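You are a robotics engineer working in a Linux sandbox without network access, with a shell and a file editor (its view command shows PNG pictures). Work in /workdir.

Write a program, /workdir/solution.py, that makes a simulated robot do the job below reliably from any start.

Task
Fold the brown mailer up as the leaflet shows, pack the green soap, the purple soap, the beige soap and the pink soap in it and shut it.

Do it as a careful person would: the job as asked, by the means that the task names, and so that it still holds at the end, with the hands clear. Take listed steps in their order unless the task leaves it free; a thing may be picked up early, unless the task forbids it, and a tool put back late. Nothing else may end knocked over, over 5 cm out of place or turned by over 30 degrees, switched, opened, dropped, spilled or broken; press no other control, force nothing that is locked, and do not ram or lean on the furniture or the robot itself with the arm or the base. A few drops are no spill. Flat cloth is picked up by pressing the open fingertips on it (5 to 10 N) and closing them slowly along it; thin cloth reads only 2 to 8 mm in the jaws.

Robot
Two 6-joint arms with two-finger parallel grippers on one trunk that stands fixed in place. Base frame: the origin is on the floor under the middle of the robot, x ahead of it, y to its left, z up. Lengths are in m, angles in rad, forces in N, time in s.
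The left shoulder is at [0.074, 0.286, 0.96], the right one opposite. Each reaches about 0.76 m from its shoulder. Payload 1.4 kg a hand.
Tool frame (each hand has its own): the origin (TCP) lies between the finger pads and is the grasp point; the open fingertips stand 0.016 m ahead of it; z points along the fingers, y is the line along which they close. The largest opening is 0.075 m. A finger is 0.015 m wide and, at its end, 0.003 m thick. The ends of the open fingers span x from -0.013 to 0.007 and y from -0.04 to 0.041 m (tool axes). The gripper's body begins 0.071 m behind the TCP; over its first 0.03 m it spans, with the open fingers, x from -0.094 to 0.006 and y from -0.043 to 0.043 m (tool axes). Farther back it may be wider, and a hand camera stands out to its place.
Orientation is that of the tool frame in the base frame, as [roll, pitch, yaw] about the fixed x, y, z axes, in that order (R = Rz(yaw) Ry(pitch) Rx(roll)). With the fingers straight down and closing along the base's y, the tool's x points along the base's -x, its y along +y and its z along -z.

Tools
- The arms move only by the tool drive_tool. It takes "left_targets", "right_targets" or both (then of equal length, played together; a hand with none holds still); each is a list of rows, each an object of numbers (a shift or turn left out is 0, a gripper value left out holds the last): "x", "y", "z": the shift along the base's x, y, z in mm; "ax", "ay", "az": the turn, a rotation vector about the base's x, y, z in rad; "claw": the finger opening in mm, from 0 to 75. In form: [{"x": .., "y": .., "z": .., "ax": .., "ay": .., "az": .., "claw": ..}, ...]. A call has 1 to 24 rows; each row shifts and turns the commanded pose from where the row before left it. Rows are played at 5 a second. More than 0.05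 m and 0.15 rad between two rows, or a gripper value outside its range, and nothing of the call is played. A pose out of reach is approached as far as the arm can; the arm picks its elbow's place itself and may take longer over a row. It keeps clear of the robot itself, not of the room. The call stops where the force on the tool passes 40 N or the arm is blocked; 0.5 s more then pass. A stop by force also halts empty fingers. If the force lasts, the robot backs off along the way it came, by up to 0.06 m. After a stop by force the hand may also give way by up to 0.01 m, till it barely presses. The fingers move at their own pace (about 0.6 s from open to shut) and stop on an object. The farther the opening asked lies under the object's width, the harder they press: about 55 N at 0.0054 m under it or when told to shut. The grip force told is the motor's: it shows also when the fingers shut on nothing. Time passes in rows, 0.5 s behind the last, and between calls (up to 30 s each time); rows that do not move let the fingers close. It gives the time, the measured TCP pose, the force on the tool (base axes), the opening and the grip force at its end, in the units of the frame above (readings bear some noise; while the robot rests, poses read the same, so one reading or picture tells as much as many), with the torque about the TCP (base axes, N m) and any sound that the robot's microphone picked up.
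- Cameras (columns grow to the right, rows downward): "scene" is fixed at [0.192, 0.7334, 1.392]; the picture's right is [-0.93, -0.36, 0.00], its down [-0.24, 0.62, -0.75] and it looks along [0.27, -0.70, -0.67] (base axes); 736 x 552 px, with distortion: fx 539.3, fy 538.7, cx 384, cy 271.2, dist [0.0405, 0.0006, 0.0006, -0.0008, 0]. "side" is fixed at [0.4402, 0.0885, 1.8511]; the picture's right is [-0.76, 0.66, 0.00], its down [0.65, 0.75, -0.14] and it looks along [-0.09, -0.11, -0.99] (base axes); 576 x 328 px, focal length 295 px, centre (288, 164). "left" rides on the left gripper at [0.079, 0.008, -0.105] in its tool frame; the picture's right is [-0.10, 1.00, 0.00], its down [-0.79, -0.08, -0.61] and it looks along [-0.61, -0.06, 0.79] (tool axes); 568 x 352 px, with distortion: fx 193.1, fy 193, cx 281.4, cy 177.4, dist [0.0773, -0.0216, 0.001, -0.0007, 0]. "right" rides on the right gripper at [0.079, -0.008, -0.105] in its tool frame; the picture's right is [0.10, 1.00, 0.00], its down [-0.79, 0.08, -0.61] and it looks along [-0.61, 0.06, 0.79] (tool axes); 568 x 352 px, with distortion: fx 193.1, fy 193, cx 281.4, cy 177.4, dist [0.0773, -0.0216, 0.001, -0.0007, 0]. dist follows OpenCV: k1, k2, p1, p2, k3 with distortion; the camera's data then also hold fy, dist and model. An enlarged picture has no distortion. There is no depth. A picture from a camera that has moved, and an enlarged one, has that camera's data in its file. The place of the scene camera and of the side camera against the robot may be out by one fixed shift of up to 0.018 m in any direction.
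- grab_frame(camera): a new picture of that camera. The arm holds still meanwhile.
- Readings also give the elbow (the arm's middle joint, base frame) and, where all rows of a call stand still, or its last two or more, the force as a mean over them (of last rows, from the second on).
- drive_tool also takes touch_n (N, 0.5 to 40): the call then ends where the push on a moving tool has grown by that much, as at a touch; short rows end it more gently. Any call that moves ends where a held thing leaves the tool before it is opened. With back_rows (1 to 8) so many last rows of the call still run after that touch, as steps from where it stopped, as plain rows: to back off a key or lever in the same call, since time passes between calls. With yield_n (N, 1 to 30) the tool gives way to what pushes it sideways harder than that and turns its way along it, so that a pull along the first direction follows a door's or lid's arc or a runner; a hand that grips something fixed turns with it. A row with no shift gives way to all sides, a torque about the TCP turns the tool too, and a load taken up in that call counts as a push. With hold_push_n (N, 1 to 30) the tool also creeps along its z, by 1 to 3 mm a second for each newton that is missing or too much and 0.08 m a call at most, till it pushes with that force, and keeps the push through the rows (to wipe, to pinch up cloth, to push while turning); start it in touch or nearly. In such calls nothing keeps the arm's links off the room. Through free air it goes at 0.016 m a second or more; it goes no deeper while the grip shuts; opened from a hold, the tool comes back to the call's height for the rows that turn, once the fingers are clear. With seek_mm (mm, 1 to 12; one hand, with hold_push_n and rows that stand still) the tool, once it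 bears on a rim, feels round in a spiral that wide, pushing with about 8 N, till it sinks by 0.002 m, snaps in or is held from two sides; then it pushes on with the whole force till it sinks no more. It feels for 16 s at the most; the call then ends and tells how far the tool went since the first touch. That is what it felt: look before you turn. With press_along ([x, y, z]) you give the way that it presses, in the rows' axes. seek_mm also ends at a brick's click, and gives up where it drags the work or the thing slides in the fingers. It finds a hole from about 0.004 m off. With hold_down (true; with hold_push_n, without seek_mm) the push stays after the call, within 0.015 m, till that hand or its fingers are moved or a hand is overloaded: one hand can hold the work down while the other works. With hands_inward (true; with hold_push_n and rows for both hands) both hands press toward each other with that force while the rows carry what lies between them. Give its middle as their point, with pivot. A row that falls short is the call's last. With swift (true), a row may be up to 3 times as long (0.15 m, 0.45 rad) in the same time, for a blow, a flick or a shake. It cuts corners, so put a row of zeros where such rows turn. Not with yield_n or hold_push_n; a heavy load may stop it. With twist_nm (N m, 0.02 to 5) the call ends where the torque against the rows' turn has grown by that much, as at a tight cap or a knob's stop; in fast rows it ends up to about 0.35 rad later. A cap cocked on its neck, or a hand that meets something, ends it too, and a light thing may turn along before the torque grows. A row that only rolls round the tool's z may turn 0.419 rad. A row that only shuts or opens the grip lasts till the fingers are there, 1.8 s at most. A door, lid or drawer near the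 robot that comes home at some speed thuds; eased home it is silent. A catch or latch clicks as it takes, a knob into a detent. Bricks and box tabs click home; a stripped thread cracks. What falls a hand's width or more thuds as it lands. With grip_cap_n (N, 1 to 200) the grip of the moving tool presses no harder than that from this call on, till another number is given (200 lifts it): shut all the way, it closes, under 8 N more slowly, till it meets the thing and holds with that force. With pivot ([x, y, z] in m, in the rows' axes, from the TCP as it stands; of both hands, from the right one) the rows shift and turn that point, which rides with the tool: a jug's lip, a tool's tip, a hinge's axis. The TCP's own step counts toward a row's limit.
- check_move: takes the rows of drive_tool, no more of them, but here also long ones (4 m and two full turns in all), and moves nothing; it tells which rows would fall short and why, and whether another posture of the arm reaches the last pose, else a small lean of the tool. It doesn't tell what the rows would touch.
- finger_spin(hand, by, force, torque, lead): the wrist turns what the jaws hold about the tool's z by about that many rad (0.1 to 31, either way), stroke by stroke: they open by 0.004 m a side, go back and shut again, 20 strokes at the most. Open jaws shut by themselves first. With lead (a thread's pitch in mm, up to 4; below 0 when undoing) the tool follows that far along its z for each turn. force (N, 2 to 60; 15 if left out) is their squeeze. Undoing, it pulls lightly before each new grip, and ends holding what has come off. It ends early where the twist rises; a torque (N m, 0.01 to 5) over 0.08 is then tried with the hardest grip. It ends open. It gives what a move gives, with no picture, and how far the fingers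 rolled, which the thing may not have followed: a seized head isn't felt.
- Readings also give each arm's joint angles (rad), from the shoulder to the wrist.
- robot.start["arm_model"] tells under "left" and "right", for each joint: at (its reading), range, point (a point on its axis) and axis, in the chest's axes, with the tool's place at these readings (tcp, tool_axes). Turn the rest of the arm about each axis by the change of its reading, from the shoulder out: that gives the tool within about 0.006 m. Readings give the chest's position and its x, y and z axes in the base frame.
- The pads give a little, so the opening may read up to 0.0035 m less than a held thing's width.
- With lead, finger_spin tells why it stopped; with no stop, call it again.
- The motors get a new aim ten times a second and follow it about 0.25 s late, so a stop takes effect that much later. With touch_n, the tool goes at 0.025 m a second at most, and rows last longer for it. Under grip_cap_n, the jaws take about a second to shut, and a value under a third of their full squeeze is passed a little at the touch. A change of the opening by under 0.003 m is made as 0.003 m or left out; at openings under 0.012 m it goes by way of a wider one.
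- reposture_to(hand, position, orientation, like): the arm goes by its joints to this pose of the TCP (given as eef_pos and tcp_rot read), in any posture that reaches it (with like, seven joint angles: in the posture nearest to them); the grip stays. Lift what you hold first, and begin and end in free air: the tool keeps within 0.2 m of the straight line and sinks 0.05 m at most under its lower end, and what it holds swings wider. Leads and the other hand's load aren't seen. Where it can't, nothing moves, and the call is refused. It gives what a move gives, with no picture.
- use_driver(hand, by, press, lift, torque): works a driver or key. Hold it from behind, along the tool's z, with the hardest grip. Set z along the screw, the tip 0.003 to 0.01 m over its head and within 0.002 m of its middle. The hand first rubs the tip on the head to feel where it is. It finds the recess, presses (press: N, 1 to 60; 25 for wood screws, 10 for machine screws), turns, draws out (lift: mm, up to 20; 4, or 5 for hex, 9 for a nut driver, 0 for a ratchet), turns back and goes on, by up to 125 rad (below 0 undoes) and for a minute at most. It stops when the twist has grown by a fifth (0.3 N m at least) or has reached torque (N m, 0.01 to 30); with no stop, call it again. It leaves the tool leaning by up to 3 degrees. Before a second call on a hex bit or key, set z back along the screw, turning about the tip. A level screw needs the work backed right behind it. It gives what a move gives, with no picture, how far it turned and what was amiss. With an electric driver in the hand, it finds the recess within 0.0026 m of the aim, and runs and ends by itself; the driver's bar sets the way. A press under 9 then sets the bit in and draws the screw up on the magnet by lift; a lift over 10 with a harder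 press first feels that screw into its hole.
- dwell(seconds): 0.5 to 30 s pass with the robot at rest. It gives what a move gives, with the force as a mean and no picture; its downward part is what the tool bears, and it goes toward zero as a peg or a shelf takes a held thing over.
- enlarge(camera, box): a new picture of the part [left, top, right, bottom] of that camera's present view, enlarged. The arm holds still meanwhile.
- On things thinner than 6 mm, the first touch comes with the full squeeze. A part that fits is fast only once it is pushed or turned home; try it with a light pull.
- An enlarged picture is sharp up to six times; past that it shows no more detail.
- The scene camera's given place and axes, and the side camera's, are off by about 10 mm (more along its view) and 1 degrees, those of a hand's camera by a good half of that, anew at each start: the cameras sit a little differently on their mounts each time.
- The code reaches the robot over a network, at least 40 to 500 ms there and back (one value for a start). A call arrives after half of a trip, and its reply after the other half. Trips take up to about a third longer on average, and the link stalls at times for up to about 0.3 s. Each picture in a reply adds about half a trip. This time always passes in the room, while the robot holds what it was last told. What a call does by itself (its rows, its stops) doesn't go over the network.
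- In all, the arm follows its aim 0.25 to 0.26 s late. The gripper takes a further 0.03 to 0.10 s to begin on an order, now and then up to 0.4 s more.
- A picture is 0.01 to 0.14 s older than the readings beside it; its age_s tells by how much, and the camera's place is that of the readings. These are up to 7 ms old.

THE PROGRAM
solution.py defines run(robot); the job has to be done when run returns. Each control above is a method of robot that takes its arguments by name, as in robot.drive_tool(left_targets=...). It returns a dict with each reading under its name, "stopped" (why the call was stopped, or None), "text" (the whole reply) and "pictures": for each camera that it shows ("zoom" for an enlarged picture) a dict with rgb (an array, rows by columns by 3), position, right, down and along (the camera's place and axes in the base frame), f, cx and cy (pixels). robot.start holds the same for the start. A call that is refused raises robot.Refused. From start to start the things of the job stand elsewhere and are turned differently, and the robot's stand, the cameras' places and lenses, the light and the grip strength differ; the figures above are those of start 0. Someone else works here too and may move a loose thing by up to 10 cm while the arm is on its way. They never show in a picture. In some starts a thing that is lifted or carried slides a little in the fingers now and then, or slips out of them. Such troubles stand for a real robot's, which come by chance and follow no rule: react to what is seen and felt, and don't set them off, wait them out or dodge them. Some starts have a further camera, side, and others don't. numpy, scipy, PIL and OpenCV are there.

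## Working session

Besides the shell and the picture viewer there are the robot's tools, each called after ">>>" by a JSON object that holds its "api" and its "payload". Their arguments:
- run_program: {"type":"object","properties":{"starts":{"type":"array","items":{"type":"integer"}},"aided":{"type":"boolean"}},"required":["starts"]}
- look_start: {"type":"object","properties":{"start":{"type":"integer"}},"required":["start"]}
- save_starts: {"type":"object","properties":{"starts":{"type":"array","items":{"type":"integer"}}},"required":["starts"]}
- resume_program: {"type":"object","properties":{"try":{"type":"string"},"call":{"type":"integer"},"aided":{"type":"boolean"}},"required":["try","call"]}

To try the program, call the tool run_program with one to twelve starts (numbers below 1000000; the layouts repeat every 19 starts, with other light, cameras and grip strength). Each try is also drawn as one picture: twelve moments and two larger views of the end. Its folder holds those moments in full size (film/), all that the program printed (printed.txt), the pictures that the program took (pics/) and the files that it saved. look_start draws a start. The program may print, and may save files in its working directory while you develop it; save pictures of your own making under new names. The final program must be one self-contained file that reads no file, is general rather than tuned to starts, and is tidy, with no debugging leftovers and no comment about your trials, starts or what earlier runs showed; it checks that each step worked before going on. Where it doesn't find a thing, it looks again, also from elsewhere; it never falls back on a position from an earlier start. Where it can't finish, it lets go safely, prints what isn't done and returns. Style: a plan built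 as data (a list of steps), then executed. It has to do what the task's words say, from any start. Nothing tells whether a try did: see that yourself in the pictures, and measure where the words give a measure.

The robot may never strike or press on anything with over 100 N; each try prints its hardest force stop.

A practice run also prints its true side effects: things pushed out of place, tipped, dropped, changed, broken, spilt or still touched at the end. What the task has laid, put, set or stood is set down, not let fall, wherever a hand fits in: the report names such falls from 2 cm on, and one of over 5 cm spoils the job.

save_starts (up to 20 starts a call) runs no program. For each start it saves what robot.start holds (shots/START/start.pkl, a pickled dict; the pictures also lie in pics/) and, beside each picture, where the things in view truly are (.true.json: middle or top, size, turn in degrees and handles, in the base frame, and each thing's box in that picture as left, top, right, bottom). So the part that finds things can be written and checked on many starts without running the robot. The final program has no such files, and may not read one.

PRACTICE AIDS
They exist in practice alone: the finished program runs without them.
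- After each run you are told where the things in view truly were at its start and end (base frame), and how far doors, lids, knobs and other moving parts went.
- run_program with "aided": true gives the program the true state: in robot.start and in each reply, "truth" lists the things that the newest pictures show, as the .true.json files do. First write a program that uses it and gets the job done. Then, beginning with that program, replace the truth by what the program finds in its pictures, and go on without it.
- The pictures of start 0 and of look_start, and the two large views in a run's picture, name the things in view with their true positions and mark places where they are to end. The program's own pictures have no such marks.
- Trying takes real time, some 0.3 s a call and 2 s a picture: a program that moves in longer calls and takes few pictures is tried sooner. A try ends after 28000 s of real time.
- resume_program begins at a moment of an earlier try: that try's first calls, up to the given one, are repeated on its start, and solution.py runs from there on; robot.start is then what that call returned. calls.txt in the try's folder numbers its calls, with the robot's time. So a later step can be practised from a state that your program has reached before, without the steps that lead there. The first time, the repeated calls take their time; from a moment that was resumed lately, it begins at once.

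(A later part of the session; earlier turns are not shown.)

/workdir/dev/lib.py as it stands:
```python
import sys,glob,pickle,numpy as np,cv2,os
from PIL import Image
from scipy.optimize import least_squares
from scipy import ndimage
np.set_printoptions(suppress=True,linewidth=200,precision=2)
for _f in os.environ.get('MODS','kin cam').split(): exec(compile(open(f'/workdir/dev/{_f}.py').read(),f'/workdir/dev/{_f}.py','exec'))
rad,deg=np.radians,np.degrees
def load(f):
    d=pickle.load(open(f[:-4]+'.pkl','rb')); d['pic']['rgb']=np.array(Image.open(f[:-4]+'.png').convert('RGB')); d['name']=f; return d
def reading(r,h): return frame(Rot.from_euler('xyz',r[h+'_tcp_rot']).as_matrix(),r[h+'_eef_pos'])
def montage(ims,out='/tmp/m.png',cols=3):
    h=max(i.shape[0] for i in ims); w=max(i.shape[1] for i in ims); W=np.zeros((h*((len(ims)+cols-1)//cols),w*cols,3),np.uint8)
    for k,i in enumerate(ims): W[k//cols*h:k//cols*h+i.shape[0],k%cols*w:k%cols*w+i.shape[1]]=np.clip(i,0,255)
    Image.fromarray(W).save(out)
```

```bash
cd /workdir && ls dev && wc -l dev/*.py && cat dev/build.py && cat dev/e0.py && cat dev/fake.py
```

```text
arm.py
bench.py
blank.py
body.py
build.py
cam.py
debug.py
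e0.py
e1.py
e2.py
e3.py
fake.py
kin.py
last.sh
lib.py
mk.sh
mont.py
old
plot.py
show.py
skills.py
track.py
  178 dev/arm.py
  190 dev/bench.py
  108 dev/blank.py
  134 dev/body.py
   13 dev/build.py
   63 dev/cam.py
   94 dev/debug.py
   32 dev/e0.py
   46 dev/e1.py
   39 dev/e2.py
   32 dev/e3.py
   41 dev/fake.py
  159 dev/kin.py
   14 dev/lib.py
   11 dev/mont.py
   10 dev/plot.py
   26 dev/show.py
  385 dev/skills.py
  195 dev/track.py
 1770 total
import sys,glob,pickle,base64,zlib,ast,os
# build.py exp.py [run step|cNNN]
mods=os.environ.get('MODS','kin cam blank body arm track bench skills').split()
src=''.join(open(f'/workdir/dev/{m}.py').read() for m in mods)+open('/workdir/dev/debug.py').read()+'\n'+open(sys.argv[1]).read()
st=''
if len(sys.argv)>2:
    d=sorted(glob.glob(f'/workdir/runs/{sys.argv[2]}*'))[0]
    if sys.argv[3][0]=='c':
        n=int(sys.argv[3][1:]); s=pickle.load(open(glob.glob(f'{d}/c{n:04d}_*.pkl')[0],'rb'))['state']; s.update(calls=n,step=0); s.setdefault('bench',pickle.load(open(sorted(glob.glob(d+'/state*.pkl'))[-1],'rb'))['bench']); raw=pickle.dumps(s)
    else: raw=open(f'{d}/state{int(sys.argv[3]):02d}.pkl','rb').read()
    st=base64.b64encode(zlib.compress(raw)).decode()
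    print('resume',os.path.basename(d),'call',pickle.loads(raw)['calls'])
src+=f'\nSTATE={st!r}\n'; ast.parse(src); open('/workdir/solution.py','w').write(src)
BENCH=Folder
def setup(b):
    m=DBG.truth['brown mailer']; b.tracker.place[:]=m['centre'][0],m['centre'][1],m['yaw']*DEG
    b.calibrate()
    for a in b.arms.values(): b.look(a)
def up(b,spots,rest,top,setting=0):
    for k in range(7):
        if b.tracker.folds[spots[0].panel]>rest*DEG: break
        b.pinch(spots,top*DEG,setting)
def bend(b,name,spots,angle,lift=None): b.bend(name,[[Spot(*s) for s in same] for same in spots],angle*DEG,b.front_holds(),lift and lift*MM)
def ear(b,s): up(b,[Spot(s*136,77)],74,145)
EARS=[Spot(s*x,y) for s in (1,-1) for x,y in ((110,105),(124,98))]
def back(b):
    for k in range(3):
        b.twist(EARS,'back wall',min(b.tracker.folds[2]+55*DEG,92*DEG))
FRONTWALL=(up,FRONT_RIM,82,148,12)
def go(b,x,y,yaw):
    for k in range(4):
        d=np.array([x,y,yaw*DEG])-b.tracker.place; n=int(max(norm(d[:2])/0.03,abs(d[2])/(10*DEG))+0.5)
        if n<1: break
        b.carry([b.tracker.place+d*(i+1)/n for i in range(n)])
def back(b,keep=False,side=('left','right')): b.twist(sum([EAR_GRIPS[s] for s in side],[]),'back wall',92*DEG,keep)
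def fear(b,s): bend(b,s+' front ear',[[(SIDES[s]*124,-98)]],135)
def outer(b,s): bend(b,s+' outer wall',[[(SIDES[s]*195.3,y) for y in (-45,-10)]],88,40)
def fix(b,**k):
    for n,a in k.items():
        i=[j for j,m in enumerate(BLANK.names) if ''.join(w[0] for w in m.split())==n][0]; b.tracker.folds[i]=a*DEG
def earholds(b,side): return [b.gripping(g,lambda:[b.tracker.folds]) for g in EAR_GRIPS[side]]
def roll1(b,side): b.roll(side,earholds(b,OTHER[side]))
def roll2(b,side): b.roll(side,b.front_holds())
def wing(b,s,angle=155): b.bend(s+' wing',[[Spot(SIDES[s]*120.7,y) for y in (192,170)]+[Spot(SIDES[s]*114,199)]],angle*DEG,b.holds(FLAP_GRIPS),setting=5)
def flap(b,angle=105): b.twist(FLAP_GRIPS,'tuck flap',angle*DEG)
# offline dry run: perfect arms, folds follow the first guess
import sys,os,time; sys.path.insert(0,'/workdir/dev'); os.environ.setdefault('MODS','kin cam blank body arm track bench skills')
from lib import *
import copy,json,traceback
np.set_printoptions(precision=1)
exec(open('/workdir/dev/e0.py').read())
class Fake(BENCH):
    quiet=False
    def play(self,plans,**o):
        for arm,(orders,claws) in plans.items():
            arm.order=orders[-1]; arm.claw=float(np.clip(np.ravel(claws)[-1],0,0.075)); arm.opening=arm.claw
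            q=arm.solve(arm.aim); arm.q=q-arm.give(q,arm.order); arm.reading=chain(arm.hand,arm.q)[0]
        self.rows=getattr(self,'rows',0)+len(orders)+5; self.heard=['click']*2
    def call(self,*a,**k): return {}
    def probe(self,*a): pass
    def look(self,arm,guesses=({},)):
        for n,a in guesses[0].items(): self.tracker.folds[BLANK.index[n]]=a
        return Fit(None,None,np.ones(len(BLANK.names))*30,np.ones(len(BLANK.names))*30)
    def arrive(self,c,*a,**k):
        R=self.tracker.box()[:3,:3].T@c.poses()[0][:3,:3]; p=apply(inv(self.tracker.box())@c.poses()[1],TIP)
        if not self.quiet: print(f'   {c.arm.hand[0]} s{c.score:.1f} z{np.round(R[:,2]*10).astype(int)} x{np.round(R[:,0]*10).astype(int)} at{np.round(p/MM).astype(int)}')
        return super().arrive(c,*a,**k)
def fake(run,step):
    s=pickle.load(open(sorted(glob.glob(f'/workdir/runs/{run}*'))[0]+f'/state{step:02d}.pkl','rb'))
    b=Fake.__new__(Fake); b.heard=[]; b.arms={h:Arm.__new__(Arm) for h in HANDS}; b.tracker=Tracker.__new__(Tracker); b.tracker.arms=b.arms
    for h,a in b.arms.items():
        a.__dict__.update(s['arms'][h])
        if a.holds: a.holds=[g for g in ALL_GRIPS if tuple(g.tips)==a.holds][0]
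    b.tracker.__dict__.update(s['tracker']); b.tracker.adopt(b.tracker.state); b.__dict__.update(s['bench']); return b
def why(b,strokes,other=None):
    for st in strokes:
        poses,merit=st.course(st.turns); poses=np.array(poses); ok=np.nonzero(merit>-5)[0]
        if len(ok)>600: ok=ok[np.argsort(-merit[ok])[:600]]
        poses=poses[:,ok]; o=f'{getattr(st.about,"point",getattr(st.about,"tips",np.zeros(3)))[:2]/MM} n{len(ok)}'
        for arm in b.arms.values():
            free=leeway(arm.solve(poses)).min(0)>0.07
            tr=trunk_gap(apply(arm.strained(poses[1:],-st.press*EZ),shape(st.openings[-1]).hull)).min((0,2))>0.025
            cl=np.array([clearance(arm,at,op,np.vstack([sc,b.things]+([] if other is None else [other]))) for at,op,sc in zip(poses,st.openings,st.scenes)])
            m=free&tr
            o+=f' | {arm.hand[0]} reach{free.sum()} +trunk{m.sum()} clear{(cl.min(0)>=1).sum()} best{cl.min(0).max():.1f} both{(m&(cl.min(0)>=1)).sum()}'+(f' {cl[:,m][:,cl[:,m].min(0).argmax()]}' if m.any() else '')
        print(o)
```

```bash
cd /workdir && cat dev/skills.py
```

```text
# ---------------------------------------------------------------- folding

CREASE_STIFFNESS = 2.1      # N m a rad, for each m of crease
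SET_SHARE, SET_START = 0.57, 10 * DEG
OVERLAP = 11 * MM
FRONT, BACK, LID, FLAP = (BLANK.index[name] for name in ("front wall", "back wall", "lid", "tuck flap"))
WALL = 52.1 * MM
SETTING_TIME = 12
TURNS_ALONG = 0.35


def set_by(rest, angle):
    """Where creases come to rest once they have been bent to the angle."""
    kept = SET_SHARE * np.sign(angle) * np.maximum(np.abs(angle) - SET_START, 0)
    return np.where(angle >= rest, np.maximum(rest, kept), np.where(angle < 0, np.minimum(rest, kept), rest))


def moments(rest, folds):
    return CREASE_STIFFNESS * BLANK.hinged * (folds - set_by(rest, folds))


class Spot:
    """A place on the blank's rim (mm, in the flat drawing), to be pushed from behind (way 1) or from the front (-1)."""

    def __init__(self, x, y, way=1):
        self.point, self.way = np.array([x, y, 0]) * MM, way
        gaps = norm(BLANK.points - self.point) + (BLANK.beyond >= 0)
        nearest = np.argmin(gaps)
        self.panel = BLANK.owner[nearest] if gaps[nearest] < 4 * MM else BLANK.panel_at(self.point)
        self.out = BLANK.normals[nearest]
        self.creases = np.nonzero(BLANK.carries[:, self.panel])[0][1:]
        outward = BLANK.outward[self.panel]
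        self.length = (self.point - BLANK.crease[self.panel]) @ outward
        self.root = frame(axes(EZ, np.cross(EZ, outward)), self.point - self.length * outward)

    def rim(self, frames):
        """The spot's place, the way out of the panel there, and the way in which it is pushed."""
        T = frames[self.panel]
        return apply(T, self.point), T[:3, :3] @ self.out, T[:3, 2] * self.way

    def levers(self, frames):
        """How the spot moves with each crease that carries it."""
        hinges, ways = BLANK.hinges(frames)
        return np.cross(ways, self.rim(frames)[0] - hinges)[self.creases]

    def touched(self, frames, turns, depth=OVERLAP):
        """Tool poses in which the shut fingers reach past the rim and touch the panel, and how squarely they bear."""
        edge, out, normal = self.rim(frames)
        along, ahead = np.cross(out, normal), turns[..., 2]
        flat = unit(ahead - (ahead @ along)[..., None] * along)
        on_face = (flat @ normal > 0)[..., None]
        side = np.where(on_face, normal, np.cross(flat, along))
        return touching(turns, edge - normal * HALF_CARD + depth * np.where(on_face, -out, flat), side, depth), side @ normal


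class Grip:
    """Where the fingertips lie on a panel that is held by its faces (mm, in the flat drawing), and how they point."""

    def __init__(self, x, y, inward, lean):
        self.tips, self.inward, self.lean = np.array([x, y, 0]) * MM, unit([*inward, 0]), lean
        self.panel = BLANK.panel_at(self.tips)


FRONT_GRIPS = [Grip(x, -85, (0, 1), 54) for x in (30, -30, 55, -55)]
EAR_GRIPS = {side: [Grip(s * x, y, (-s, -1.1), 15) for x, y in ((112, 85), (112, 89), (108, 90))] for side, s in SIDES.items()}
FLAP_GRIPS = [Grip(x, 238, (0, -1), 60) for x in (0, 40, -40)]
ALL_GRIPS = FRONT_GRIPS + FLAP_GRIPS + sum(EAR_GRIPS.values(), [])
SIDE_PARTS = ("outer wall", "wall top", "inner wall", "front ear", "back ear")
ROLL = np.array([(87, 88, 60, -2, 0), (68, 84, 60, -3, -1), (55, 72, 60, -3, -3), (50, 55, 60, -3, -5), (51, 44, 54, -3, -5),
                 (55, 35, 38, -3, -4), (60, 28, 29, -3, -5), (67, 20, 22, -2, -10), (80, 17, 8, 0, 0)])
TUCK = np.array([(30, 62), (52, 70), (54, 90), (57, 106), (66, 106), (73, 104)]) * DEG
FRONT_RIM = [Spot(x, -108.3) for x in (25, -25, 56, -56)]


class Folder(Bench):
    """The ways in which the hands work the card."""

    def calibrate(self):
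        """Find where each hand's camera sits."""
        for arm, side in zip(self.arms.values(), (1, -1)):
            self.restart(arm)
            self.move(arm, frame(axes(-EZ, -EX), (0.4, 0.24 * side, 0.93)), pace=0.03)
            shots = []
            for opening in (0.075, 0.05, 0.025):
                self.set_claw(arm, opening)
                shots.append((self.shoot(arm), arm.opening))
            arm.mount, share = find_mount(MOUNTS[arm.hand], shots)
            if share < 0.6:
                raise Trouble(f"the {arm.hand} camera doesn't show its fingers")

    def folded(self, name, angle):
        folds = self.tracker.folds.copy()
        folds[BLANK.index[name]] = angle
        return folds

    def measure(self, arm, guesses, creases, slid=2 * MM):
        """Look at the mailer after these creases were worked; the guesses are at all its folds."""
        self.tracker.doubt(slid, 8 * slid, {BLANK.names[i]: 8 * DEG for i in creases})
        return self.look(arm, [{BLANK.names[i]: folds[i] for i in creases} for folds in guesses])

    def pinching(self, spot, heel, tilts, widths):
        """One finger stands heel behind the spot's crease, and the hand leans back about it."""
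        foot = np.array([0, heel, HALF_CARD])
        above = EZ * (0.015 + spot.length * np.sin(self.tracker.folds[spot.panel]))

        def course(turns):
            poses = [about(foot + 2 * MM * EY, -EX, tilt) @ touching(turns, foot - EY * width / 2, -EZ) for tilt, width in zip(tilts, widths)]
            return self.tracker.box() @ spot.root @ np.array([shifted(poses[0], above), *poses]), -4 * turns[..., 2, 2] - 4
        scene = without(self.mailer_cloud()[BLANK.skin_owner != spot.panel], apply(self.tracker.box() @ spot.root, foot), 0.07)
        return Stroke(course, straddling(EY, -EZ, 35), [scene] * (len(widths) + 1), [widths[0], *widths], press=20)

    def pinch(self, spots, top, setting=0):
        """Take a panel a stretch further toward the angle top, between one finger on its rim and one behind its crease."""
        rest, panel, length = self.tracker.folds.copy(), spots[0].panel, spots[0].length
        flat, heel = rest[panel] < 8 * DEG, min(46 * MM, 67 * MM - length * np.cos(rest[panel]))
        tilts = np.linspace(-2, 36 if flat else 46, 5) * DEG
        angles = tilts + np.arcsin(np.minimum(np.sin(rest[panel]) + heel / length * np.sin(tilts), max(0.85, np.sin(rest[panel]))))
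        if angles[-1] - tilts[-1] > 50 * DEG:
            angles = np.r_[angles, np.linspace(angles[-1], top if heel > 36 * MM else 130 * DEG, 4)[1:]]
            tilts = np.r_[tilts, [tilts[-1]] * 3]
        across = angles - tilts
        widths = np.where(across < np.pi / 2, heel * np.cos(tilts) + length * np.cos(across), heel * np.sin(angles) / np.sin(np.maximum(across, 1)))
        widths = np.r_[widths[0] + 7 * MM, widths - MM]
        work = self.prepare([self.pinching(spot, heel, np.r_[tilts[0], tilts], widths) for spot in spots])
        arm, poses = work.arm, work.poses()
        self.move(arm, poses[1], pace=0.008)
        poses = shifted(poses, self.land(arm) * EZ)
        self.move(arm, poses[2], -9 * EZ, claws=widths[1] - 5 * MM * flat, grip_cap_n=9 if flat else 30)
        self.set_claw(arm, arm.claw)
        if flat:
            self.move(arm, poses[2], -20 * EZ)
            self.set_claw(arm, widths[1] - 14 * MM, grip_cap_n=6)
        self.move(arm, poses[2:], np.outer(np.interp(angles / DEG, [120, 150], [-20, -24]), EZ), claws=None if flat else widths[1:])
        self.probe(arm, 'up')
        if angles[-1] == top and setting:
            self.call("dwell", seconds=setting)
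        self.move(arm, poses[:1:-1][1:], -7 * EZ, claws=np.minimum(widths[::-1][1:-1] + 8 * MM, widths[0]))
        self.move(arm, poses[0], claws=widths[0])
        self.measure(arm, [set_by(rest, self.folded(BLANK.names[panel], angles[-1])), rest], np.nonzero(BLANK.carries[panel])[0], 5 * MM)

    def land(self, arm):
        """Bear lightly on what lies under the fingertips; gives how much higher it lies than was thought."""
        self.move(arm, arm.aim, -6 * EZ)
        return min(max(arm.miss()[2], -3 * MM), 4 * MM)

    def gripping(self, grip, states):
        """The stroke that takes a panel by its faces, and follows it through these folds."""
        def course(turns):
            local = frame(turns, grip.tips - turns @ TIP)
            poses = [self.tracker.frames(folds)[grip.panel] @ local for folds in states()]
            return [backed(poses[0], GRIP_LEAVE), *poses], turns[..., 2] @ grip.inward
        scenes = [self.mailer_cloud(folds)[BLANK.skin_owner != grip.panel] for folds in states()]
        return Stroke(course, straddling(EZ, grip.inward, grip.lean, 3), [self.mailer_cloud()] + scenes, [GRIP_OPENING] * 2 + [4 * MM] * (len(scenes) - 1), grip, HOLDING_PUSH)

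    def twist(self, grips, name, angle, keep=False):
        """Bend the named crease to the angle by a grip on a panel that it carries; the table takes the reaction."""
        crease, rest = BLANK.index[name], self.tracker.folds.copy()

        def states(count=3):
            return [self.folded(name, a) for a in np.linspace(rest[crease], angle, count)]
        self.let_go()
        work, _ = self.plan([self.gripping(grip, states) for grip in grips], ())
        arm, grip, angles = work.arm, work.stroke.about, np.linspace(rest[crease], angle, 12)
        self.grasp(work)
        poses = np.array(self.gripping(grip, lambda: states(12)).course(work.turn)[0])[1:]
        self.move(arm, poses, np.outer(np.interp(angles / DEG, [45, 90], [-5, -HOLDING_PUSH]), EZ))
        self.probe(arm, 'twisted')
        if keep:
            arm.holds = grip
            self.tracker.folds[crease] = angle
            return self.tracker.doubt(5 * MM, 3 * DEG, {name: 4 * DEG, BLANK.names[grip.panel]: 8 * DEG})
        rest = set_by(rest, states()[-1])
        self.move(arm, poses[angles >= rest[crease]][::-1], -3 * EZ)
        self.withdraw(arm)
        self.measure(arm, [rest, self.tracker.folds], np.nonzero(BLANK.carries[:, grip.panel])[0][1:])

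    def holds(self, grips):
        return [self.gripping(grip, lambda: [self.tracker.folds]) for grip in grips]

    def front_holds(self):
        return self.holds(FRONT_GRIPS)

    def pressing(self, x, y, opening=0.07):
        """The stroke that stands the open fingertips on the base, to both sides of the place x, y (mm)."""
        place = np.array([x * MM, y * MM, HALF_CARD])

        def course(turns):
            pose = self.tracker.box() @ touching(turns, place, -EZ)
            feet = np.abs(place) + np.abs(turns[..., 1]) * opening / 2
            return [shifted(backed(pose, 0.012), 0.012 * EZ), pose], np.where((feet[..., 0] < 0.08) & (feet[..., 1] < 0.05), -turns[..., 2, 2], -9)
        turns = np.vstack([straddling(rot(EZ * way) @ EX, -EZ, 45, 15) for way in np.arange(0, 180, 15) * DEG])
        return Stroke(course, turns, [self.mailer_cloud()[BLANK.skin_owner > 0]] * 2, [opening] * 2, None, HOLDING_PUSH)

    def carrying(self, hold, places):
        """A hold on the mailer that goes on to take it through these places."""
        motions = [on_table(*place) @ inv(self.tracker.box()) for place in places]

        def course(turns):
            poses, merit = hold.course(turns)
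            return [*poses, *(motion @ poses[-1] for motion in motions)], merit
        return hold._replace(course=course, scenes=hold.scenes + [NOTHING] * len(places), openings=hold.openings + hold.openings[-1:] * len(places))

    def carry(self, places):
        """Slide the mailer along the places, as far as one hand can take it."""
        self.let_go()
        gripped = self.tracker.folds[FRONT] > 60 * DEG
        holds = self.front_holds() if gripped else [self.pressing(x, y) for x, y in ((0, 10), (-40, 0), (40, 0))]
        for count in range(len(places), 0, -1):
            found = [self.best(arm, [self.carrying(hold, places[:count]) for hold in holds]) for arm in self.arms.values()]
            if any(found):
                break
        else:
            raise Trouble("no hand can move the mailer")
        work = max(filter(None, found), key=lambda choice: choice.score)
        arm, before = work.arm, self.tracker.place.copy()
        if gripped:
            self.grasp(work)
        else:
            self.arrive(work)
            self.move(arm, work.poses()[1], pace=0.008)
            self.move(arm, shifted(arm.aim, self.land(arm) * EZ), -HOLDING_PUSH * EZ)
        held = inv(self.tracker.box()) @ arm.aim
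        self.move(arm, [on_table(*place) @ held for place in places[:count]], arm.force)
        self.tracker.place[:] = places[count - 1]
        self.move(arm, arm.aim)
        self.withdraw(arm)
        self.measure(arm, [self.tracker.folds], [], 6 * MM)

    def flexed(self, spot, rest, crease, angle):
        """All folds, and the push at the spot, when that push has brought the crease to the angle."""
        folds = self.folded(BLANK.names[crease], angle)
        frames = self.tracker.frames(folds)
        normal = spot.rim(frames)[2]
        return folds, normal * moments(rest, folds)[crease] / (spot.levers(frames)[list(spot.creases).index(crease)] @ normal)

    def bending(self, spot, crease, angle, merit=0):
        """The stroke that pushes the crease to the angle."""
        rest = self.tracker.folds.copy()
        low = spot.rim(self.tracker.frames())[0][2] < TABLE + 0.012
        start = rest[crease] + low * 0.011 / norm(spot.levers(self.tracker.frames())[list(spot.creases).index(crease)])
        angles = np.linspace(start, angle, 2 + int(abs(angle - start) / (30 * DEG)))
        states = [self.folded(BLANK.names[crease], start)] + [self.flexed(spot, rest, crease, a)[0] for a in angles[1:]]

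        def course(turns):
            turns = self.tracker.box()[:3, :3] @ turns
            poses, square = zip(*(spot.touched(self.tracker.frames(folds), turns) for folds in states))
            _, out, normal = spot.rim(self.tracker.frames(states[0]))
            back = 0.025 * out + 0.02 * EZ if low else -0.014 * normal - 0.008 * turns[..., 2]
            return [shifted(poses[0], back), *poses], merit + 2 * np.mean(square, 0) - 9 * (np.min(square, 0) < 0.65)
        scenes = [without(self.mailer_cloud(folds), spot.rim(self.tracker.frames(folds))[0]) for folds in states]
        return Stroke(course, TURNS, scenes[:1] + scenes, [0] * (len(scenes) + 1), (spot, start, low))

    def slip_under(self, work, lift):
        """The holding hand lifts the mailer by its front wall, so that this hand's fingers get under it."""
        holder = self.other(work.arm)
        held, push = holder.aim, holder.force
        self.move(holder, [held, shifted(held, lift * EZ)])
        self.move(work.arm, work.poses()[1], pace=0.008, settle=1)
        self.move(holder, [held, held], [0 * EZ, push])

    def bend(self, name, spots, angle, holds, lift=None, setting=0):
        """Push the named crease to the angle, at one of the spots, and let it go."""
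        crease = BLANK.index[name]
        work = self.prepare([self.bending(spot, crease, angle, -0.5 * k) for k, same in enumerate(spots) for spot in same], holds)
        arm, (spot, start, low), rest = work.arm, work.stroke.about, self.tracker.folds.copy()

        def follow(begin, end, loaded):
            states = [self.flexed(spot, rest, crease, a) for a in np.linspace(begin, end, 2 + int(abs(end - begin) / (8 * DEG)))[1:]]
            poses = [spot.touched(self.tracker.frames(folds), self.tracker.box()[:3, :3] @ work.turn)[0] for folds, _ in states]
            self.move(arm, poses, [loaded * push for _, push in states], pace=0.01, settle=loaded, within=3 * MM, braced=True)

        if low:
            self.slip_under(work, lift)
        else:
            self.move(arm, work.poses()[1], pace=0.008)
        for begin, end in zip(*(start + (angle - start) * np.array([[0, 0.4, 0.8], [0.4, 0.8, 1]]))):
            follow(begin, end, 1)
            self.probe(arm, f'{end / DEG:.0f} miss{arm.miss() / MM} holder{self.other(arm).miss() / MM}')
        if setting:
            self.call("dwell", seconds=setting)
        before, rest = rest, set_by(rest, self.folded(name, angle))
        follow(angle, rest[crease], 0)
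        _, out, normal = spot.rim(self.tracker.frames(rest))
        self.move(arm, shifted(arm.aim, 0.015 * out - 0.01 * normal * (normal[2] < 0.9)))
        self.measure(arm, [rest, before], spot.creases)

    def rolled(self, side, folds):
        folds = folds.copy()
        folds[[BLANK.index[f"{side} {name}"] for name in SIDE_PARTS]] = np.pi / 2
        return folds

    def rolling(self, side, y, folds):
        """The stroke that pushes a side wall up, rolls its inner wall over and squeezes the two together."""
        s, outer = SIDES[side], folds[BLANK.index[f"{side} outer wall"]]
        rising = [(93 + 108 * np.cos(a), 108 * np.sin(a) - 20, 60) for a in np.linspace(outer, 85 * DEG, 3)]
        path = np.array([np.add(rising[0], (14, 0, 0)), *rising, *ROLL[:, :3]]) * MM

        def course(turns):
            return [self.tracker.box() @ touching(turns, np.array([s * (x + opening / 2), y * MM, z]), -EZ) for x, z, opening in path], -turns[..., 2, 2]
        own = np.isin(BLANK.skin_owner, [BLANK.index[f"{side} {name}"] for name in SIDE_PARTS])
        scenes = [self.mailer_cloud(folds)] + [self.mailer_cloud(folds)[~own]] * (len(path) - 1)
        return Stroke(course, straddling(EX, -EZ, 45), scenes, list(path[:, 2]), side)

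    def roll(self, side, holds):
        work = self.prepare([self.rolling(side, y, self.tracker.folds) for y in (-20, -5, 10)], holds)
        arm, poses, openings = work.arm, work.poses(), work.stroke.openings
        outward = self.tracker.box()[:3, 0] * SIDES[side]
        pushes = np.vstack([[[0, 0], [0, 0], [-1, 0], [-1.5, 0]], ROLL[:, 3:]]) @ [outward, EZ]
        for a, b in ((1, 5), (5, 8), (8, 11), (11, 12)):
            self.move(arm, poses[a:b], pushes[a:b], pace=0.008, claws=openings[a:b], grip_cap_n=CARD_GRIP)
            self.probe(arm, 'roll')
        self.heard.clear()
        for lean in (5, 7, 9):
            self.move(arm, poses[-1], claws=3 * MM)
            self.set_claw(arm, 3 * MM)
            self.probe(arm, 'squeezed')
            arm.aim = arm.pose()
            self.move(arm, arm.aim, lean * (outward - EZ))
            self.set_claw(arm, 12 * MM)
            self.probe(arm, 'eased')
            if self.heard.count("click") >= 2:
                break
        self.move(arm, arm.aim, claws=0.022)
        self.withdraw(arm, 0.06)
        self.measure(arm, [self.rolled(side, self.tracker.folds)], [BLANK.index[f"{side} {name}"] for name in SIDE_PARTS])

    def lidded(self, lid, flap):
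        folds = self.folded("lid", lid)
        folds[FLAP] = flap
        return folds

    def poking(self, spot, states, press=0):
        """The stroke that keeps the shut fingertips on a spot of a panel's face, through these folds."""
        def course(turns):
            box = self.tracker.box()[:3, :3]
            places = [spot.rim(self.tracker.frames(folds)) for folds in states]
            poses = [touching(box @ rot(EX * TURNS_ALONG * (folds - states[-1])[[LID, FLAP]].sum()) @ turns, point - normal * HALF_CARD, normal)
                     for folds, (point, _, normal) in zip(states, places)]
            square = np.min([pose[..., :3, 2] @ normal for pose, (_, _, normal) in zip(poses, places)], 0)
            return [shifted(backed(poses[0], 0.012), -0.012 * places[0][2]), *poses], 2 * square - 9 * (square < 0.4)
        scenes = [without(self.mailer_cloud(folds), spot.rim(self.tracker.frames(folds))[0], 0.016) for folds in states]
        return Stroke(course, TURNS, scenes[:1] + scenes, [0] * (len(scenes) + 1), spot, press)

    def tuck(self):
        """One hand lowers the lid by its flap, and tucks that in while the other bears on the lid's hinge."""
        rest = self.tracker.folds.copy()
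        states = [rest] + [self.lidded(lid, max(flap, rest[FLAP])) for lid, flap in TUCK]
        self.let_go()
        work, hold = self.plan([self.poking(Spot(x, 243), states) for x in (0, 25, -25)],
                               [self.poking(Spot(x, 120), states[2:], HOLDING_PUSH) for x in (0, 30, -30)])
        arm, holder, spot = work.arm, hold.arm, work.stroke.about
        pushes = [np.linalg.lstsq(spot.levers(self.tracker.frames(folds))[1:], moments(rest, folds)[spot.creases[1:]], rcond=None)[0] for folds in states]
        self.arrive(work)
        poses = work.poses()[1:]
        self.move(arm, poses[:3], pushes[:3], pace=0.008, settle=1, within=3 * MM)
        self.probe(arm, 'lowered')
        arm.holds = spot
        self.tracker.folds[:] = states[2]
        self.tracker.doubt(3 * MM, 2 * DEG, {"lid": 5 * DEG, "tuck flap": 8 * DEG})
        self.arrive(hold)
        self.move(holder, hold.poses()[1], pace=0.008)
        self.move(holder, holder.aim, -15 * EZ)
        self.probe(holder, 'held')
        poses = work.poses()[1:]
        for k in range(3, len(states)):
            self.move(arm, poses[k], pushes[k], pace=0.006, settle=1, within=2 * MM, braced=True)
            self.probe(arm, f'{TUCK[k - 1] / DEG} miss{arm.miss() / MM} holder{holder.miss() / MM}')
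        arm.holds = None
        self.move(arm, backed(arm.aim, 0.025), braced=True)
        self.probe(arm, 'off')
        self.move(holder, holder.aim)
        self.move(holder, backed(holder.aim, 0.04))
        self.measure(holder, [states[-1], self.lidded(90 * DEG, 90 * DEG), set_by(rest, states[-1])], spot.creases)

    def press_lid(self):
        work = self.prepare([self.poking(Spot(0, 200), [self.tracker.folds, self.lidded(90 * DEG, 90 * DEG)], HOLDING_PUSH)])
        arm = work.arm
        self.move(arm, work.poses()[1:], [0 * EZ, -4 * EZ], pace=0.008)
        self.probe(arm, 'down')
        self.move(arm, arm.aim, -10 * EZ)
        self.probe(arm, 'pressed')
        self.move(arm, shifted(arm.aim, 0.05 * EZ))
        self.measure(arm, [self.lidded(90 * DEG, 90 * DEG), self.tracker.folds], [LID, FLAP])
```

```bash
cd /workdir && cat dev/arm.py dev/bench.py
```

```text
# ---------------------------------------------------------------- soft joints

STIFFNESS = np.array([80, 80, 80, 10, 10, 10.0])
FRICTION_LAG = np.array([7, 19, 18, 21, 15, 14]) * 1e-3
FLEX = np.array([0.2, 0.6, 0.6, 4.6, 2.7, 0.8]) * 1e-3
PLAY = np.array([3.1, 1.6, 1.1, 0.8, 1.5, 0.7]) * 1e-3
STAND, ZEROS, LEFTOVER, ERRORS = slice(0, 5), slice(5, 11), slice(11, 17), 17
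ERROR_MEAN = np.r_[0, 0, 0, 0, -20, 0, 3, 5, -5, -4, -4, np.zeros(6)] * 1e-3
ERROR_SPREAD = np.r_[8, 4, 4, 5, 8, 8, 12, 10, 50, 20, 40, 0.8, 0.8, 0.8, 5, 5, 5] * 1e-3
TOOL_SHIFT = frame(p=(-0.5 * MM, 0, -1.4 * MM))
ROW = ("x", "y", "z", "ax", "ay", "az", "claw")
MOUNTS = {"left": frame(rot([-0.495, -0.548, 1.601]), (0.079, 0.008, -0.1045)),
          "right": frame(rot([-0.533, -0.485, 1.415]), (0.079, -0.008, -0.1045))}


class Arm:
    """One arm: what it reads, what it was told, and where its hand truly is by the errors found so far."""

    def __init__(self, hand, reply):
        self.hand, self.errors, self.mount = hand, ERROR_MEAN.copy(), MOUNTS[hand]
        self.read(reply)
        self.told_mount = inv(self.reading) @ View(reply["pictures"][hand]).pose
        self.order, self.way, self.force = self.q, np.zeros(6), np.zeros(3)
        self.lag = {1: FRICTION_LAG.copy(), -1: FRICTION_LAG.copy()}
        self.claw, self.aim, self.holds = self.opening, self.pose(), None

    def read(self, reply):
        self.opening = reply[self.hand + "_gripper_width"]
        self.reads(frame(Rot.from_euler("xyz", reply[self.hand + "_tcp_rot"]).as_matrix(), reply[self.hand + "_eef_pos"]))

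    def reads(self, pose):
        self.reading, self.q = pose, joints(self.hand, pose)

    def stand(self, errors):
        return shifted(about(SHOULDER[self.hand], [*errors[3:5], 0], 1), errors[:3])

    def placed(self, q, errors=None):
        """True hand poses for joint readings, without the give under load."""
        errors = self.errors if errors is None else errors
        return self.stand(errors) @ chain(self.hand, q + errors[ZEROS])[0] @ nudge(TOOL_SHIFT, errors[LEFTOVER])

    def solve(self, poses):
        nominal = inv(self.stand(self.errors)) @ poses @ inv(nudge(TOOL_SHIFT, self.errors[LEFTOVER]))
        return joints(self.hand, nominal) - self.errors[ZEROS]

    def give(self, q, order):
        load = weight(self.hand, q) - (order - q) * STIFFNESS
        return FLEX * load + PLAY * np.tanh(load / (STIFFNESS * 0.003))

    def pose(self, errors=None):
        return self.placed(self.q + self.give(self.q, self.order), errors)

    def lags(self, way):
        return np.where(way > 0, self.lag[1], self.lag[-1]) * way

    def spring(self, q, force):
        return torques(self.hand, q, force) / STIFFNESS

    def strained(self, poses, forces):
        """Where the hand is told to go, for it to push with these forces at these poses."""
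        q = self.solve(poses)
        return self.placed(q + self.spring(q, forces))

    def orders(self, poses, forces):
        """Joint orders that lead through the poses with these pushes, ahead of the joints' friction."""
        held, out = self.q, []
        for goal, force in zip(self.solve(np.array(poses)), forces):
            spring = self.spring(goal, force)
            goal = goal - self.give(goal, goal + spring + self.lags(self.way))
            self.way = np.where(np.abs(goal - held) > 0.002, np.sign(goal - held), self.way)
            held = np.where((goal - held) * self.way > 0, goal, held)
            out.append(goal + spring + self.lags(self.way))
        self.aim, self.force = poses[-1], forces[-1]
        return out

    def correction(self):
        """An order that takes the hand the rest of the way to its aim."""
        goal = self.solve(self.aim) - self.give(self.q, self.order)
        short, spring = goal - self.q, self.spring(self.q, self.force)
        spent = self.order - self.q - spring
        moving = np.abs(short) > 0.0012 * np.array([1, 1, 1, 1.5, 2, 4])
        self.way = np.where(moving, np.sign(short), self.way)
        lag = np.where(spent * self.way > 0.7 * FRICTION_LAG, spent, self.lags(self.way))
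        return np.where(moving, goal + lag, self.q + 0.7 * spent) + spring

    def learn_lags(self, before):
        """Take the friction of the joints that have just moved through free air from how far they trail."""
        trail = np.clip((self.order - self.q) * self.way, 0.3 * FRICTION_LAG, 2.5 * FRICTION_LAG)
        for way, lag in self.lag.items():
            lag += np.where((self.way == way) & ((self.q - before) * way > 0.03), 0.5 * (trail - lag), 0)

    def miss(self):
        return apply(self.pose(), TIP) - apply(self.aim, TIP)

    def effort(self):
        """The push at the fingertips that the motors' effort stands for, friction included."""
        lever = self.spring(self.q, np.eye(3)).T
        return np.linalg.lstsq(lever / FRICTION_LAG[:, None], (self.order - self.q) / FRICTION_LAG, rcond=None)[0]


class Driver:
    """Moves the arms through the robot's tools."""

    def __init__(self, robot):
        self.robot, self.heard = robot, []
        self.arms = {hand: Arm(hand, robot.start) for hand in HANDS}

    def other(self, arm):
        return self.arms[OTHER[arm.hand]]

    def shoot(self, arm):
        view = View(self.call("grab_frame", camera=arm.hand)["pictures"][arm.hand])
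        arm.reads(view.pose @ inv(arm.told_mount))
        return view

    def call(self, tool, **arguments):
        reply = getattr(self.robot, tool)(**arguments)
        self.heard += str(reply.get("heard", "")).replace(",", " ").split()
        for arm in self.arms.values():
            if arm.hand + "_eef_pos" in reply:
                arm.read(reply)
        return reply

    def restart(self, arm):
        """Make the arm's order known again, where it stands."""
        here = arm.reading
        self.call("reposture_to", hand=arm.hand, position=here[:3, 3].tolist(),
                  orientation=Rot.from_matrix(here[:3, :3]).as_euler("xyz").tolist())
        arm.order, arm.force, arm.holds = joints(arm.hand, here), np.zeros(3), None
        arm.aim = arm.pose()

    def play(self, plans, **options):
        """Play lists of joint orders together, for one arm or both, each order with its opening."""
        steps, rows = {}, {}
        for arm, (orders, _) in plans.items():
            poses = chain(arm.hand, np.array([arm.order, *orders]))[0]
            steps[arm] = np.hstack([np.diff(poses[:, :3, 3], axis=0) / MM, rotvec(poses[1:, :3, :3] @ inv(poses[:-1])[:, :3, :3])])
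        parts = 1 + np.max([np.maximum(norm(step[:, :3]) / 49, norm(step[:, 3:]) / 0.148) for step in steps.values()], 0).astype(int)
        for arm, (orders, claws) in plans.items():
            table = np.column_stack([steps[arm] / parts[:, None], np.clip(np.broadcast_to(claws, len(orders)) / MM, 0, 75)])
            rows[arm.hand + "_targets"] = [dict(zip(ROW, row)) for row in np.repeat(table, parts, 0).tolist()]
            arm.order, arm.claw = orders[-1], table[-1, -1] * MM
        for i in range(0, parts.sum(), 24):
            reply = self.call("drive_tool", **{name: rows[name][i:i + 24] for name in rows}, **options)
            if reply["stopped"] or "out of reach" in reply["text"]:
                for arm in self.arms.values():
                    self.restart(arm)
                raise Trouble(reply["stopped"] or "the arm fell short")

    def move(self, arm, poses, force=(0, 0, 0), pace=0.012, settle=0, within=MM, claws=None, braced=False, **options):
        """Lead the hand through the poses, pace m a row, with its push and opening at the end or at each pose.
        If braced, the other hand pushes back by as much as this push grows."""
        poses = [arm.aim] + list(np.reshape(poses, (-1, 4, 4)))
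        forces = np.vstack([arm.force, np.broadcast_to(force, (len(poses) - 1, 3))])
        claws = np.r_[arm.claw, np.broadcast_to(arm.claw if claws is None else claws, len(poses) - 1)]
        rows = [max(norm(b[:3, 3] - a[:3, 3]) / pace, norm(rotvec(b[:3, :3] @ a[:3, :3].T)) / min(8 * pace, 0.13), 1e-3)
                for a, b in zip(poses, poses[1:])]
        clock = np.r_[0, np.cumsum(np.max([rows, norm(np.diff(forces, axis=0)) / 8, np.abs(np.diff(claws)) / pace], 0))]
        at = np.interp(np.r_[np.linspace(0, clock[-1], int(clock[-1]) + 2)[1:], clock[-1]], clock, np.arange(len(poses)))
        legs = np.minimum(at.astype(int), len(poses) - 2)
        forces = forces[legs] + (at - legs)[:, None] * (forces[legs + 1] - forces[legs])
        plans = {}
        if braced:
            other = self.other(arm)
            plans[other] = other.orders([other.aim] * len(at), other.force + arm.force - forces), other.claw
        plans[arm] = arm.orders([blend(poses[i], poses[i + 1], t - i) for i, t in zip(legs, at)], forces), np.interp(at, np.arange(len(poses)), claws)
        self.play(plans, **options)
        self.settle(arm, settle, within)

    def settle(self, arm, times, within=MM):
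        for _ in range(times):
            if norm(arm.miss()) > within:
                self.play({arm: ([arm.correction()] * 2, arm.claw)})

    def set_claw(self, arm, opening, **options):
        self.play({arm: ([arm.order] * 3, opening)}, **options)


# ---------------------------------------------------------------- choosing hands and postures

TURNS = np.array([rot(EZ * way) @ rot(EY * tilt) @ rot(EZ * roll) @ axes(-EZ, -EX)
                  for tilt in np.arange(0, 73, 12) * DEG
                  for way in np.arange(0, 360 if tilt else 1, 22.5) * DEG
                  for roll in np.arange(0, 360, 22.5) * DEG])
PARKED = {hand: frame(axes(-EZ, -EX), (0.3, 0.45 * side, 1.0)) for hand, side in zip(HANDS, (1, -1))}
TIP_MIDDLE = np.array([0.5, 0, 16]) * MM
NOTHING = np.array([[0, 0, -9.0]])
GRIP_LEAVE, GRIP_OPENING, CARD_GRIP, HOLDING_PUSH = 42 * MM, 16 * MM, 200, 12


def finger_corners(depth):
    """Corners of the shut fingers, at their end and depth behind it, from the middle of their end."""
    return np.array([[x, side * (1.65 * MM + 0.176 * d), -d] for d in (0, depth)
                     for x in (5.5 * MM, -5.5 * MM - 0.92 * d) for side in (1, -1)])


def touching(turns, point, way, depth=0):
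    """Tool poses whose shut fingers end at the point and reach just as far along the way as it lies."""
    ahead = (np.swapaxes(turns @ finger_corners(depth).T, -1, -2) * way[..., None, :]).sum(-1).max(-1)
    return frame(turns, point - turns @ TIP_MIDDLE - way * ahead[..., None])


def straddling(across, inward, most, step=5):
    """Turns of a hand that closes along across, with its fingers within an angle of inward."""
    return np.array([rot(across * lean) @ axes(inward, np.cross(across, inward) * flip)
                     for lean in np.arange(-most, most + 1, step) * DEG for flip in (1, -1)])


def backed(poses, distance):
    return shifted(poses, -distance * poses[..., :3, 2])


def without(cloud, points, radius=0.02):
    return cloud[norm(cloud[:, None] - np.reshape(points, (-1, 3))).min(1) > radius]


class Stroke(NamedTuple):
    """A motion of one hand that can be made with the hand turned in many ways."""

    course: Callable    # turns -> the key poses, from the one that it waits in, and how well each turn suits
    turns: np.ndarray
    scenes: list        # for each key pose, the points of the mailer that are to be kept clear of
    openings: list
    about: object = None
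    press: float = 0    # how hard the hand bears down


class Choice(NamedTuple):
    score: float
    arm: Arm
    stroke: Stroke
    turn: np.ndarray

    def poses(self):
        return np.array(self.stroke.course(self.turn)[0])

    def cloud(self, with_card=False):
        cloud = arm_cloud(self.arm, self.poses(), self.stroke.openings)
        return np.vstack([cloud, *self.stroke.scenes]) if with_card else cloud


class Bench(Driver):
    """Both arms at the table, with what is known of the things on it."""

    def __init__(self, robot):
        super().__init__(robot)
        self.tracker = Tracker(self.arms)
        self.things = NOTHING

    def look(self, arm, guesses=({},)):
        return self.tracker.update(arm, self.shoot(arm), guesses)

    def mailer_cloud(self, folds=None):
        return BLANK.cloud(self.tracker.frames(folds))

    def body(self, arm):
        return arm_cloud(arm, np.array([arm.pose(), arm.placed(arm.order)]), arm.opening)

    def best(self, arm, strokes, other=NOTHING):
        """The best way for this arm to make one of the strokes, clear of all things and the other arm's cloud."""
        found = None
        for stroke in strokes:
            poses, merit = stroke.course(stroke.turns)
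            poses = np.array(poses)
            qs = arm.solve(poses)
            free = leeway(qs).min(0)
            score = merit + 2.5 * np.minimum(free, 0.3) - 0.1 * norm(qs[0] - arm.q)
            ranked = [i for i in np.argsort(-score) if free[i] > 0.07 and merit[i] > -5]
            clouds = [np.vstack([scene, self.things, other]) for scene in stroke.scenes]
            for k in range(0, len(ranked), 64):
                some = np.array(ranked[k:k + 64])
                if found and score[some[0]] + 1.5 < found.score:
                    break
                told = arm.strained(poses[1:, some], -stroke.press * EZ)
                room = np.minimum(trunk_gap(apply(told, shape(stroke.openings[-1]).hull)).min((0, 2)) / (25 * MM), 2.5)
                for at, opening, cloud in zip(poses, stroke.openings, clouds):
                    if len(some):
                        room = np.minimum(room, clearance(arm, at[some], opening, cloud))
                        some, room = some[room >= 1], room[room >= 1]
                for i, total in zip(some, score[some] + room - 1):
                    if not found or total > found.score:
                        found = Choice(total, arm, stroke, stroke.turns[i])
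        return found

    def way_to(self, arm, goal, opening):
        return route(arm, goal, min(opening, arm.claw), np.vstack([self.mailer_cloud(), self.things]), self.body(self.other(arm)))

    def travel(self, arm, goal, opening):
        """Take the hand to the goal through free air; the other hand makes way if it has to."""
        try:
            way = self.way_to(arm, goal, opening)
        except Trouble:
            if self.other(arm).holds:
                raise
            self.park(self.other(arm))
            way = self.way_to(arm, goal, opening)
        arm.claw, before = min(opening, arm.claw), arm.q
        self.move(arm, way + way[-1:], pace=0.03, claws=[arm.claw] * len(way) + [opening])
        arm.learn_lags(before)

    def park(self, arm):
        self.move(arm, self.way_to(arm, PARKED[arm.hand], arm.claw), pace=0.035)

    def arrive(self, choice):
        """Bring the hand to where its stroke begins, by what its camera sees there."""
        arm, other = choice.arm, self.other(choice.arm)
        if not other.holds and clearance(other, other.pose()[None], other.claw, choice.cloud(True), False)[0] < 0.03:
            self.park(other)
        self.travel(arm, choice.poses()[0], choice.stroke.openings[0])
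        self.look(arm)
        self.move(arm, choice.poses()[0], settle=1, within=2 * MM)

    def let_go(self):
        for arm in self.arms.values():
            if arm.holds:
                arm.holds = None
                self.move(arm, arm.aim)
                self.withdraw(arm)

    def withdraw(self, arm, distance=GRIP_LEAVE):
        """Open the hand and draw it back from the card."""
        self.set_claw(arm, max(arm.claw, GRIP_OPENING))
        self.move(arm, backed(arm.aim, distance), pace=0.015)
        self.tracker.doubt(2 * MM, 1.5 * DEG)

    def grasp(self, choice):
        """Close the hand on the card; the light mailer falls in with it."""
        arm = choice.arm
        self.arrive(choice)
        self.move(arm, choice.poses()[1], pace=0.008, settle=1)
        self.set_claw(arm, 0, grip_cap_n=CARD_GRIP)
        self.tracker.doubt(2 * MM, 1.5 * DEG)

    def plan(self, strokes, holds):
        """The best hand and posture for one of the strokes, and for one of the holds by the other hand."""
        pairs = []
        for arm in self.arms.values():
            for stroke in strokes:
                work = self.best(arm, [stroke])
                hold = work and self.best(self.other(arm), holds, work.cloud(True))
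                if work and holds and not hold:
                    fingers = shape(0).skin[shape(0).skin[:, 2] > -0.04]
                    hold = self.best(self.other(arm), holds, np.vstack([*apply(work.poses(), fingers), *work.stroke.scenes]))
                    work = hold and self.best(arm, [stroke], hold.cloud())
                if work:
                    pairs.append((work.score + (0.5 * hold.score if hold else 0), work, hold))
        if not pairs:
            raise Trouble("no hand gets there")
        return max(pairs, key=lambda pair: pair[0])[1:]

    def prepare(self, strokes, holds=()):
        """Bring a hand to where one of the strokes begins, while the other has one of the holds."""
        for arm in self.arms.values():
            if arm.holds in [hold.about for hold in holds]:
                work = self.best(self.other(arm), strokes, self.body(arm))
                if work:
                    self.arrive(work)
                    return work
        self.let_go()
        work, hold = self.plan(strokes, holds)
        if hold:
            self.grasp(hold)
            self.move(hold.arm, hold.poses()[1:], -HOLDING_PUSH * EZ)
            hold.arm.holds = hold.stroke.about
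        self.arrive(work)
        return work
```

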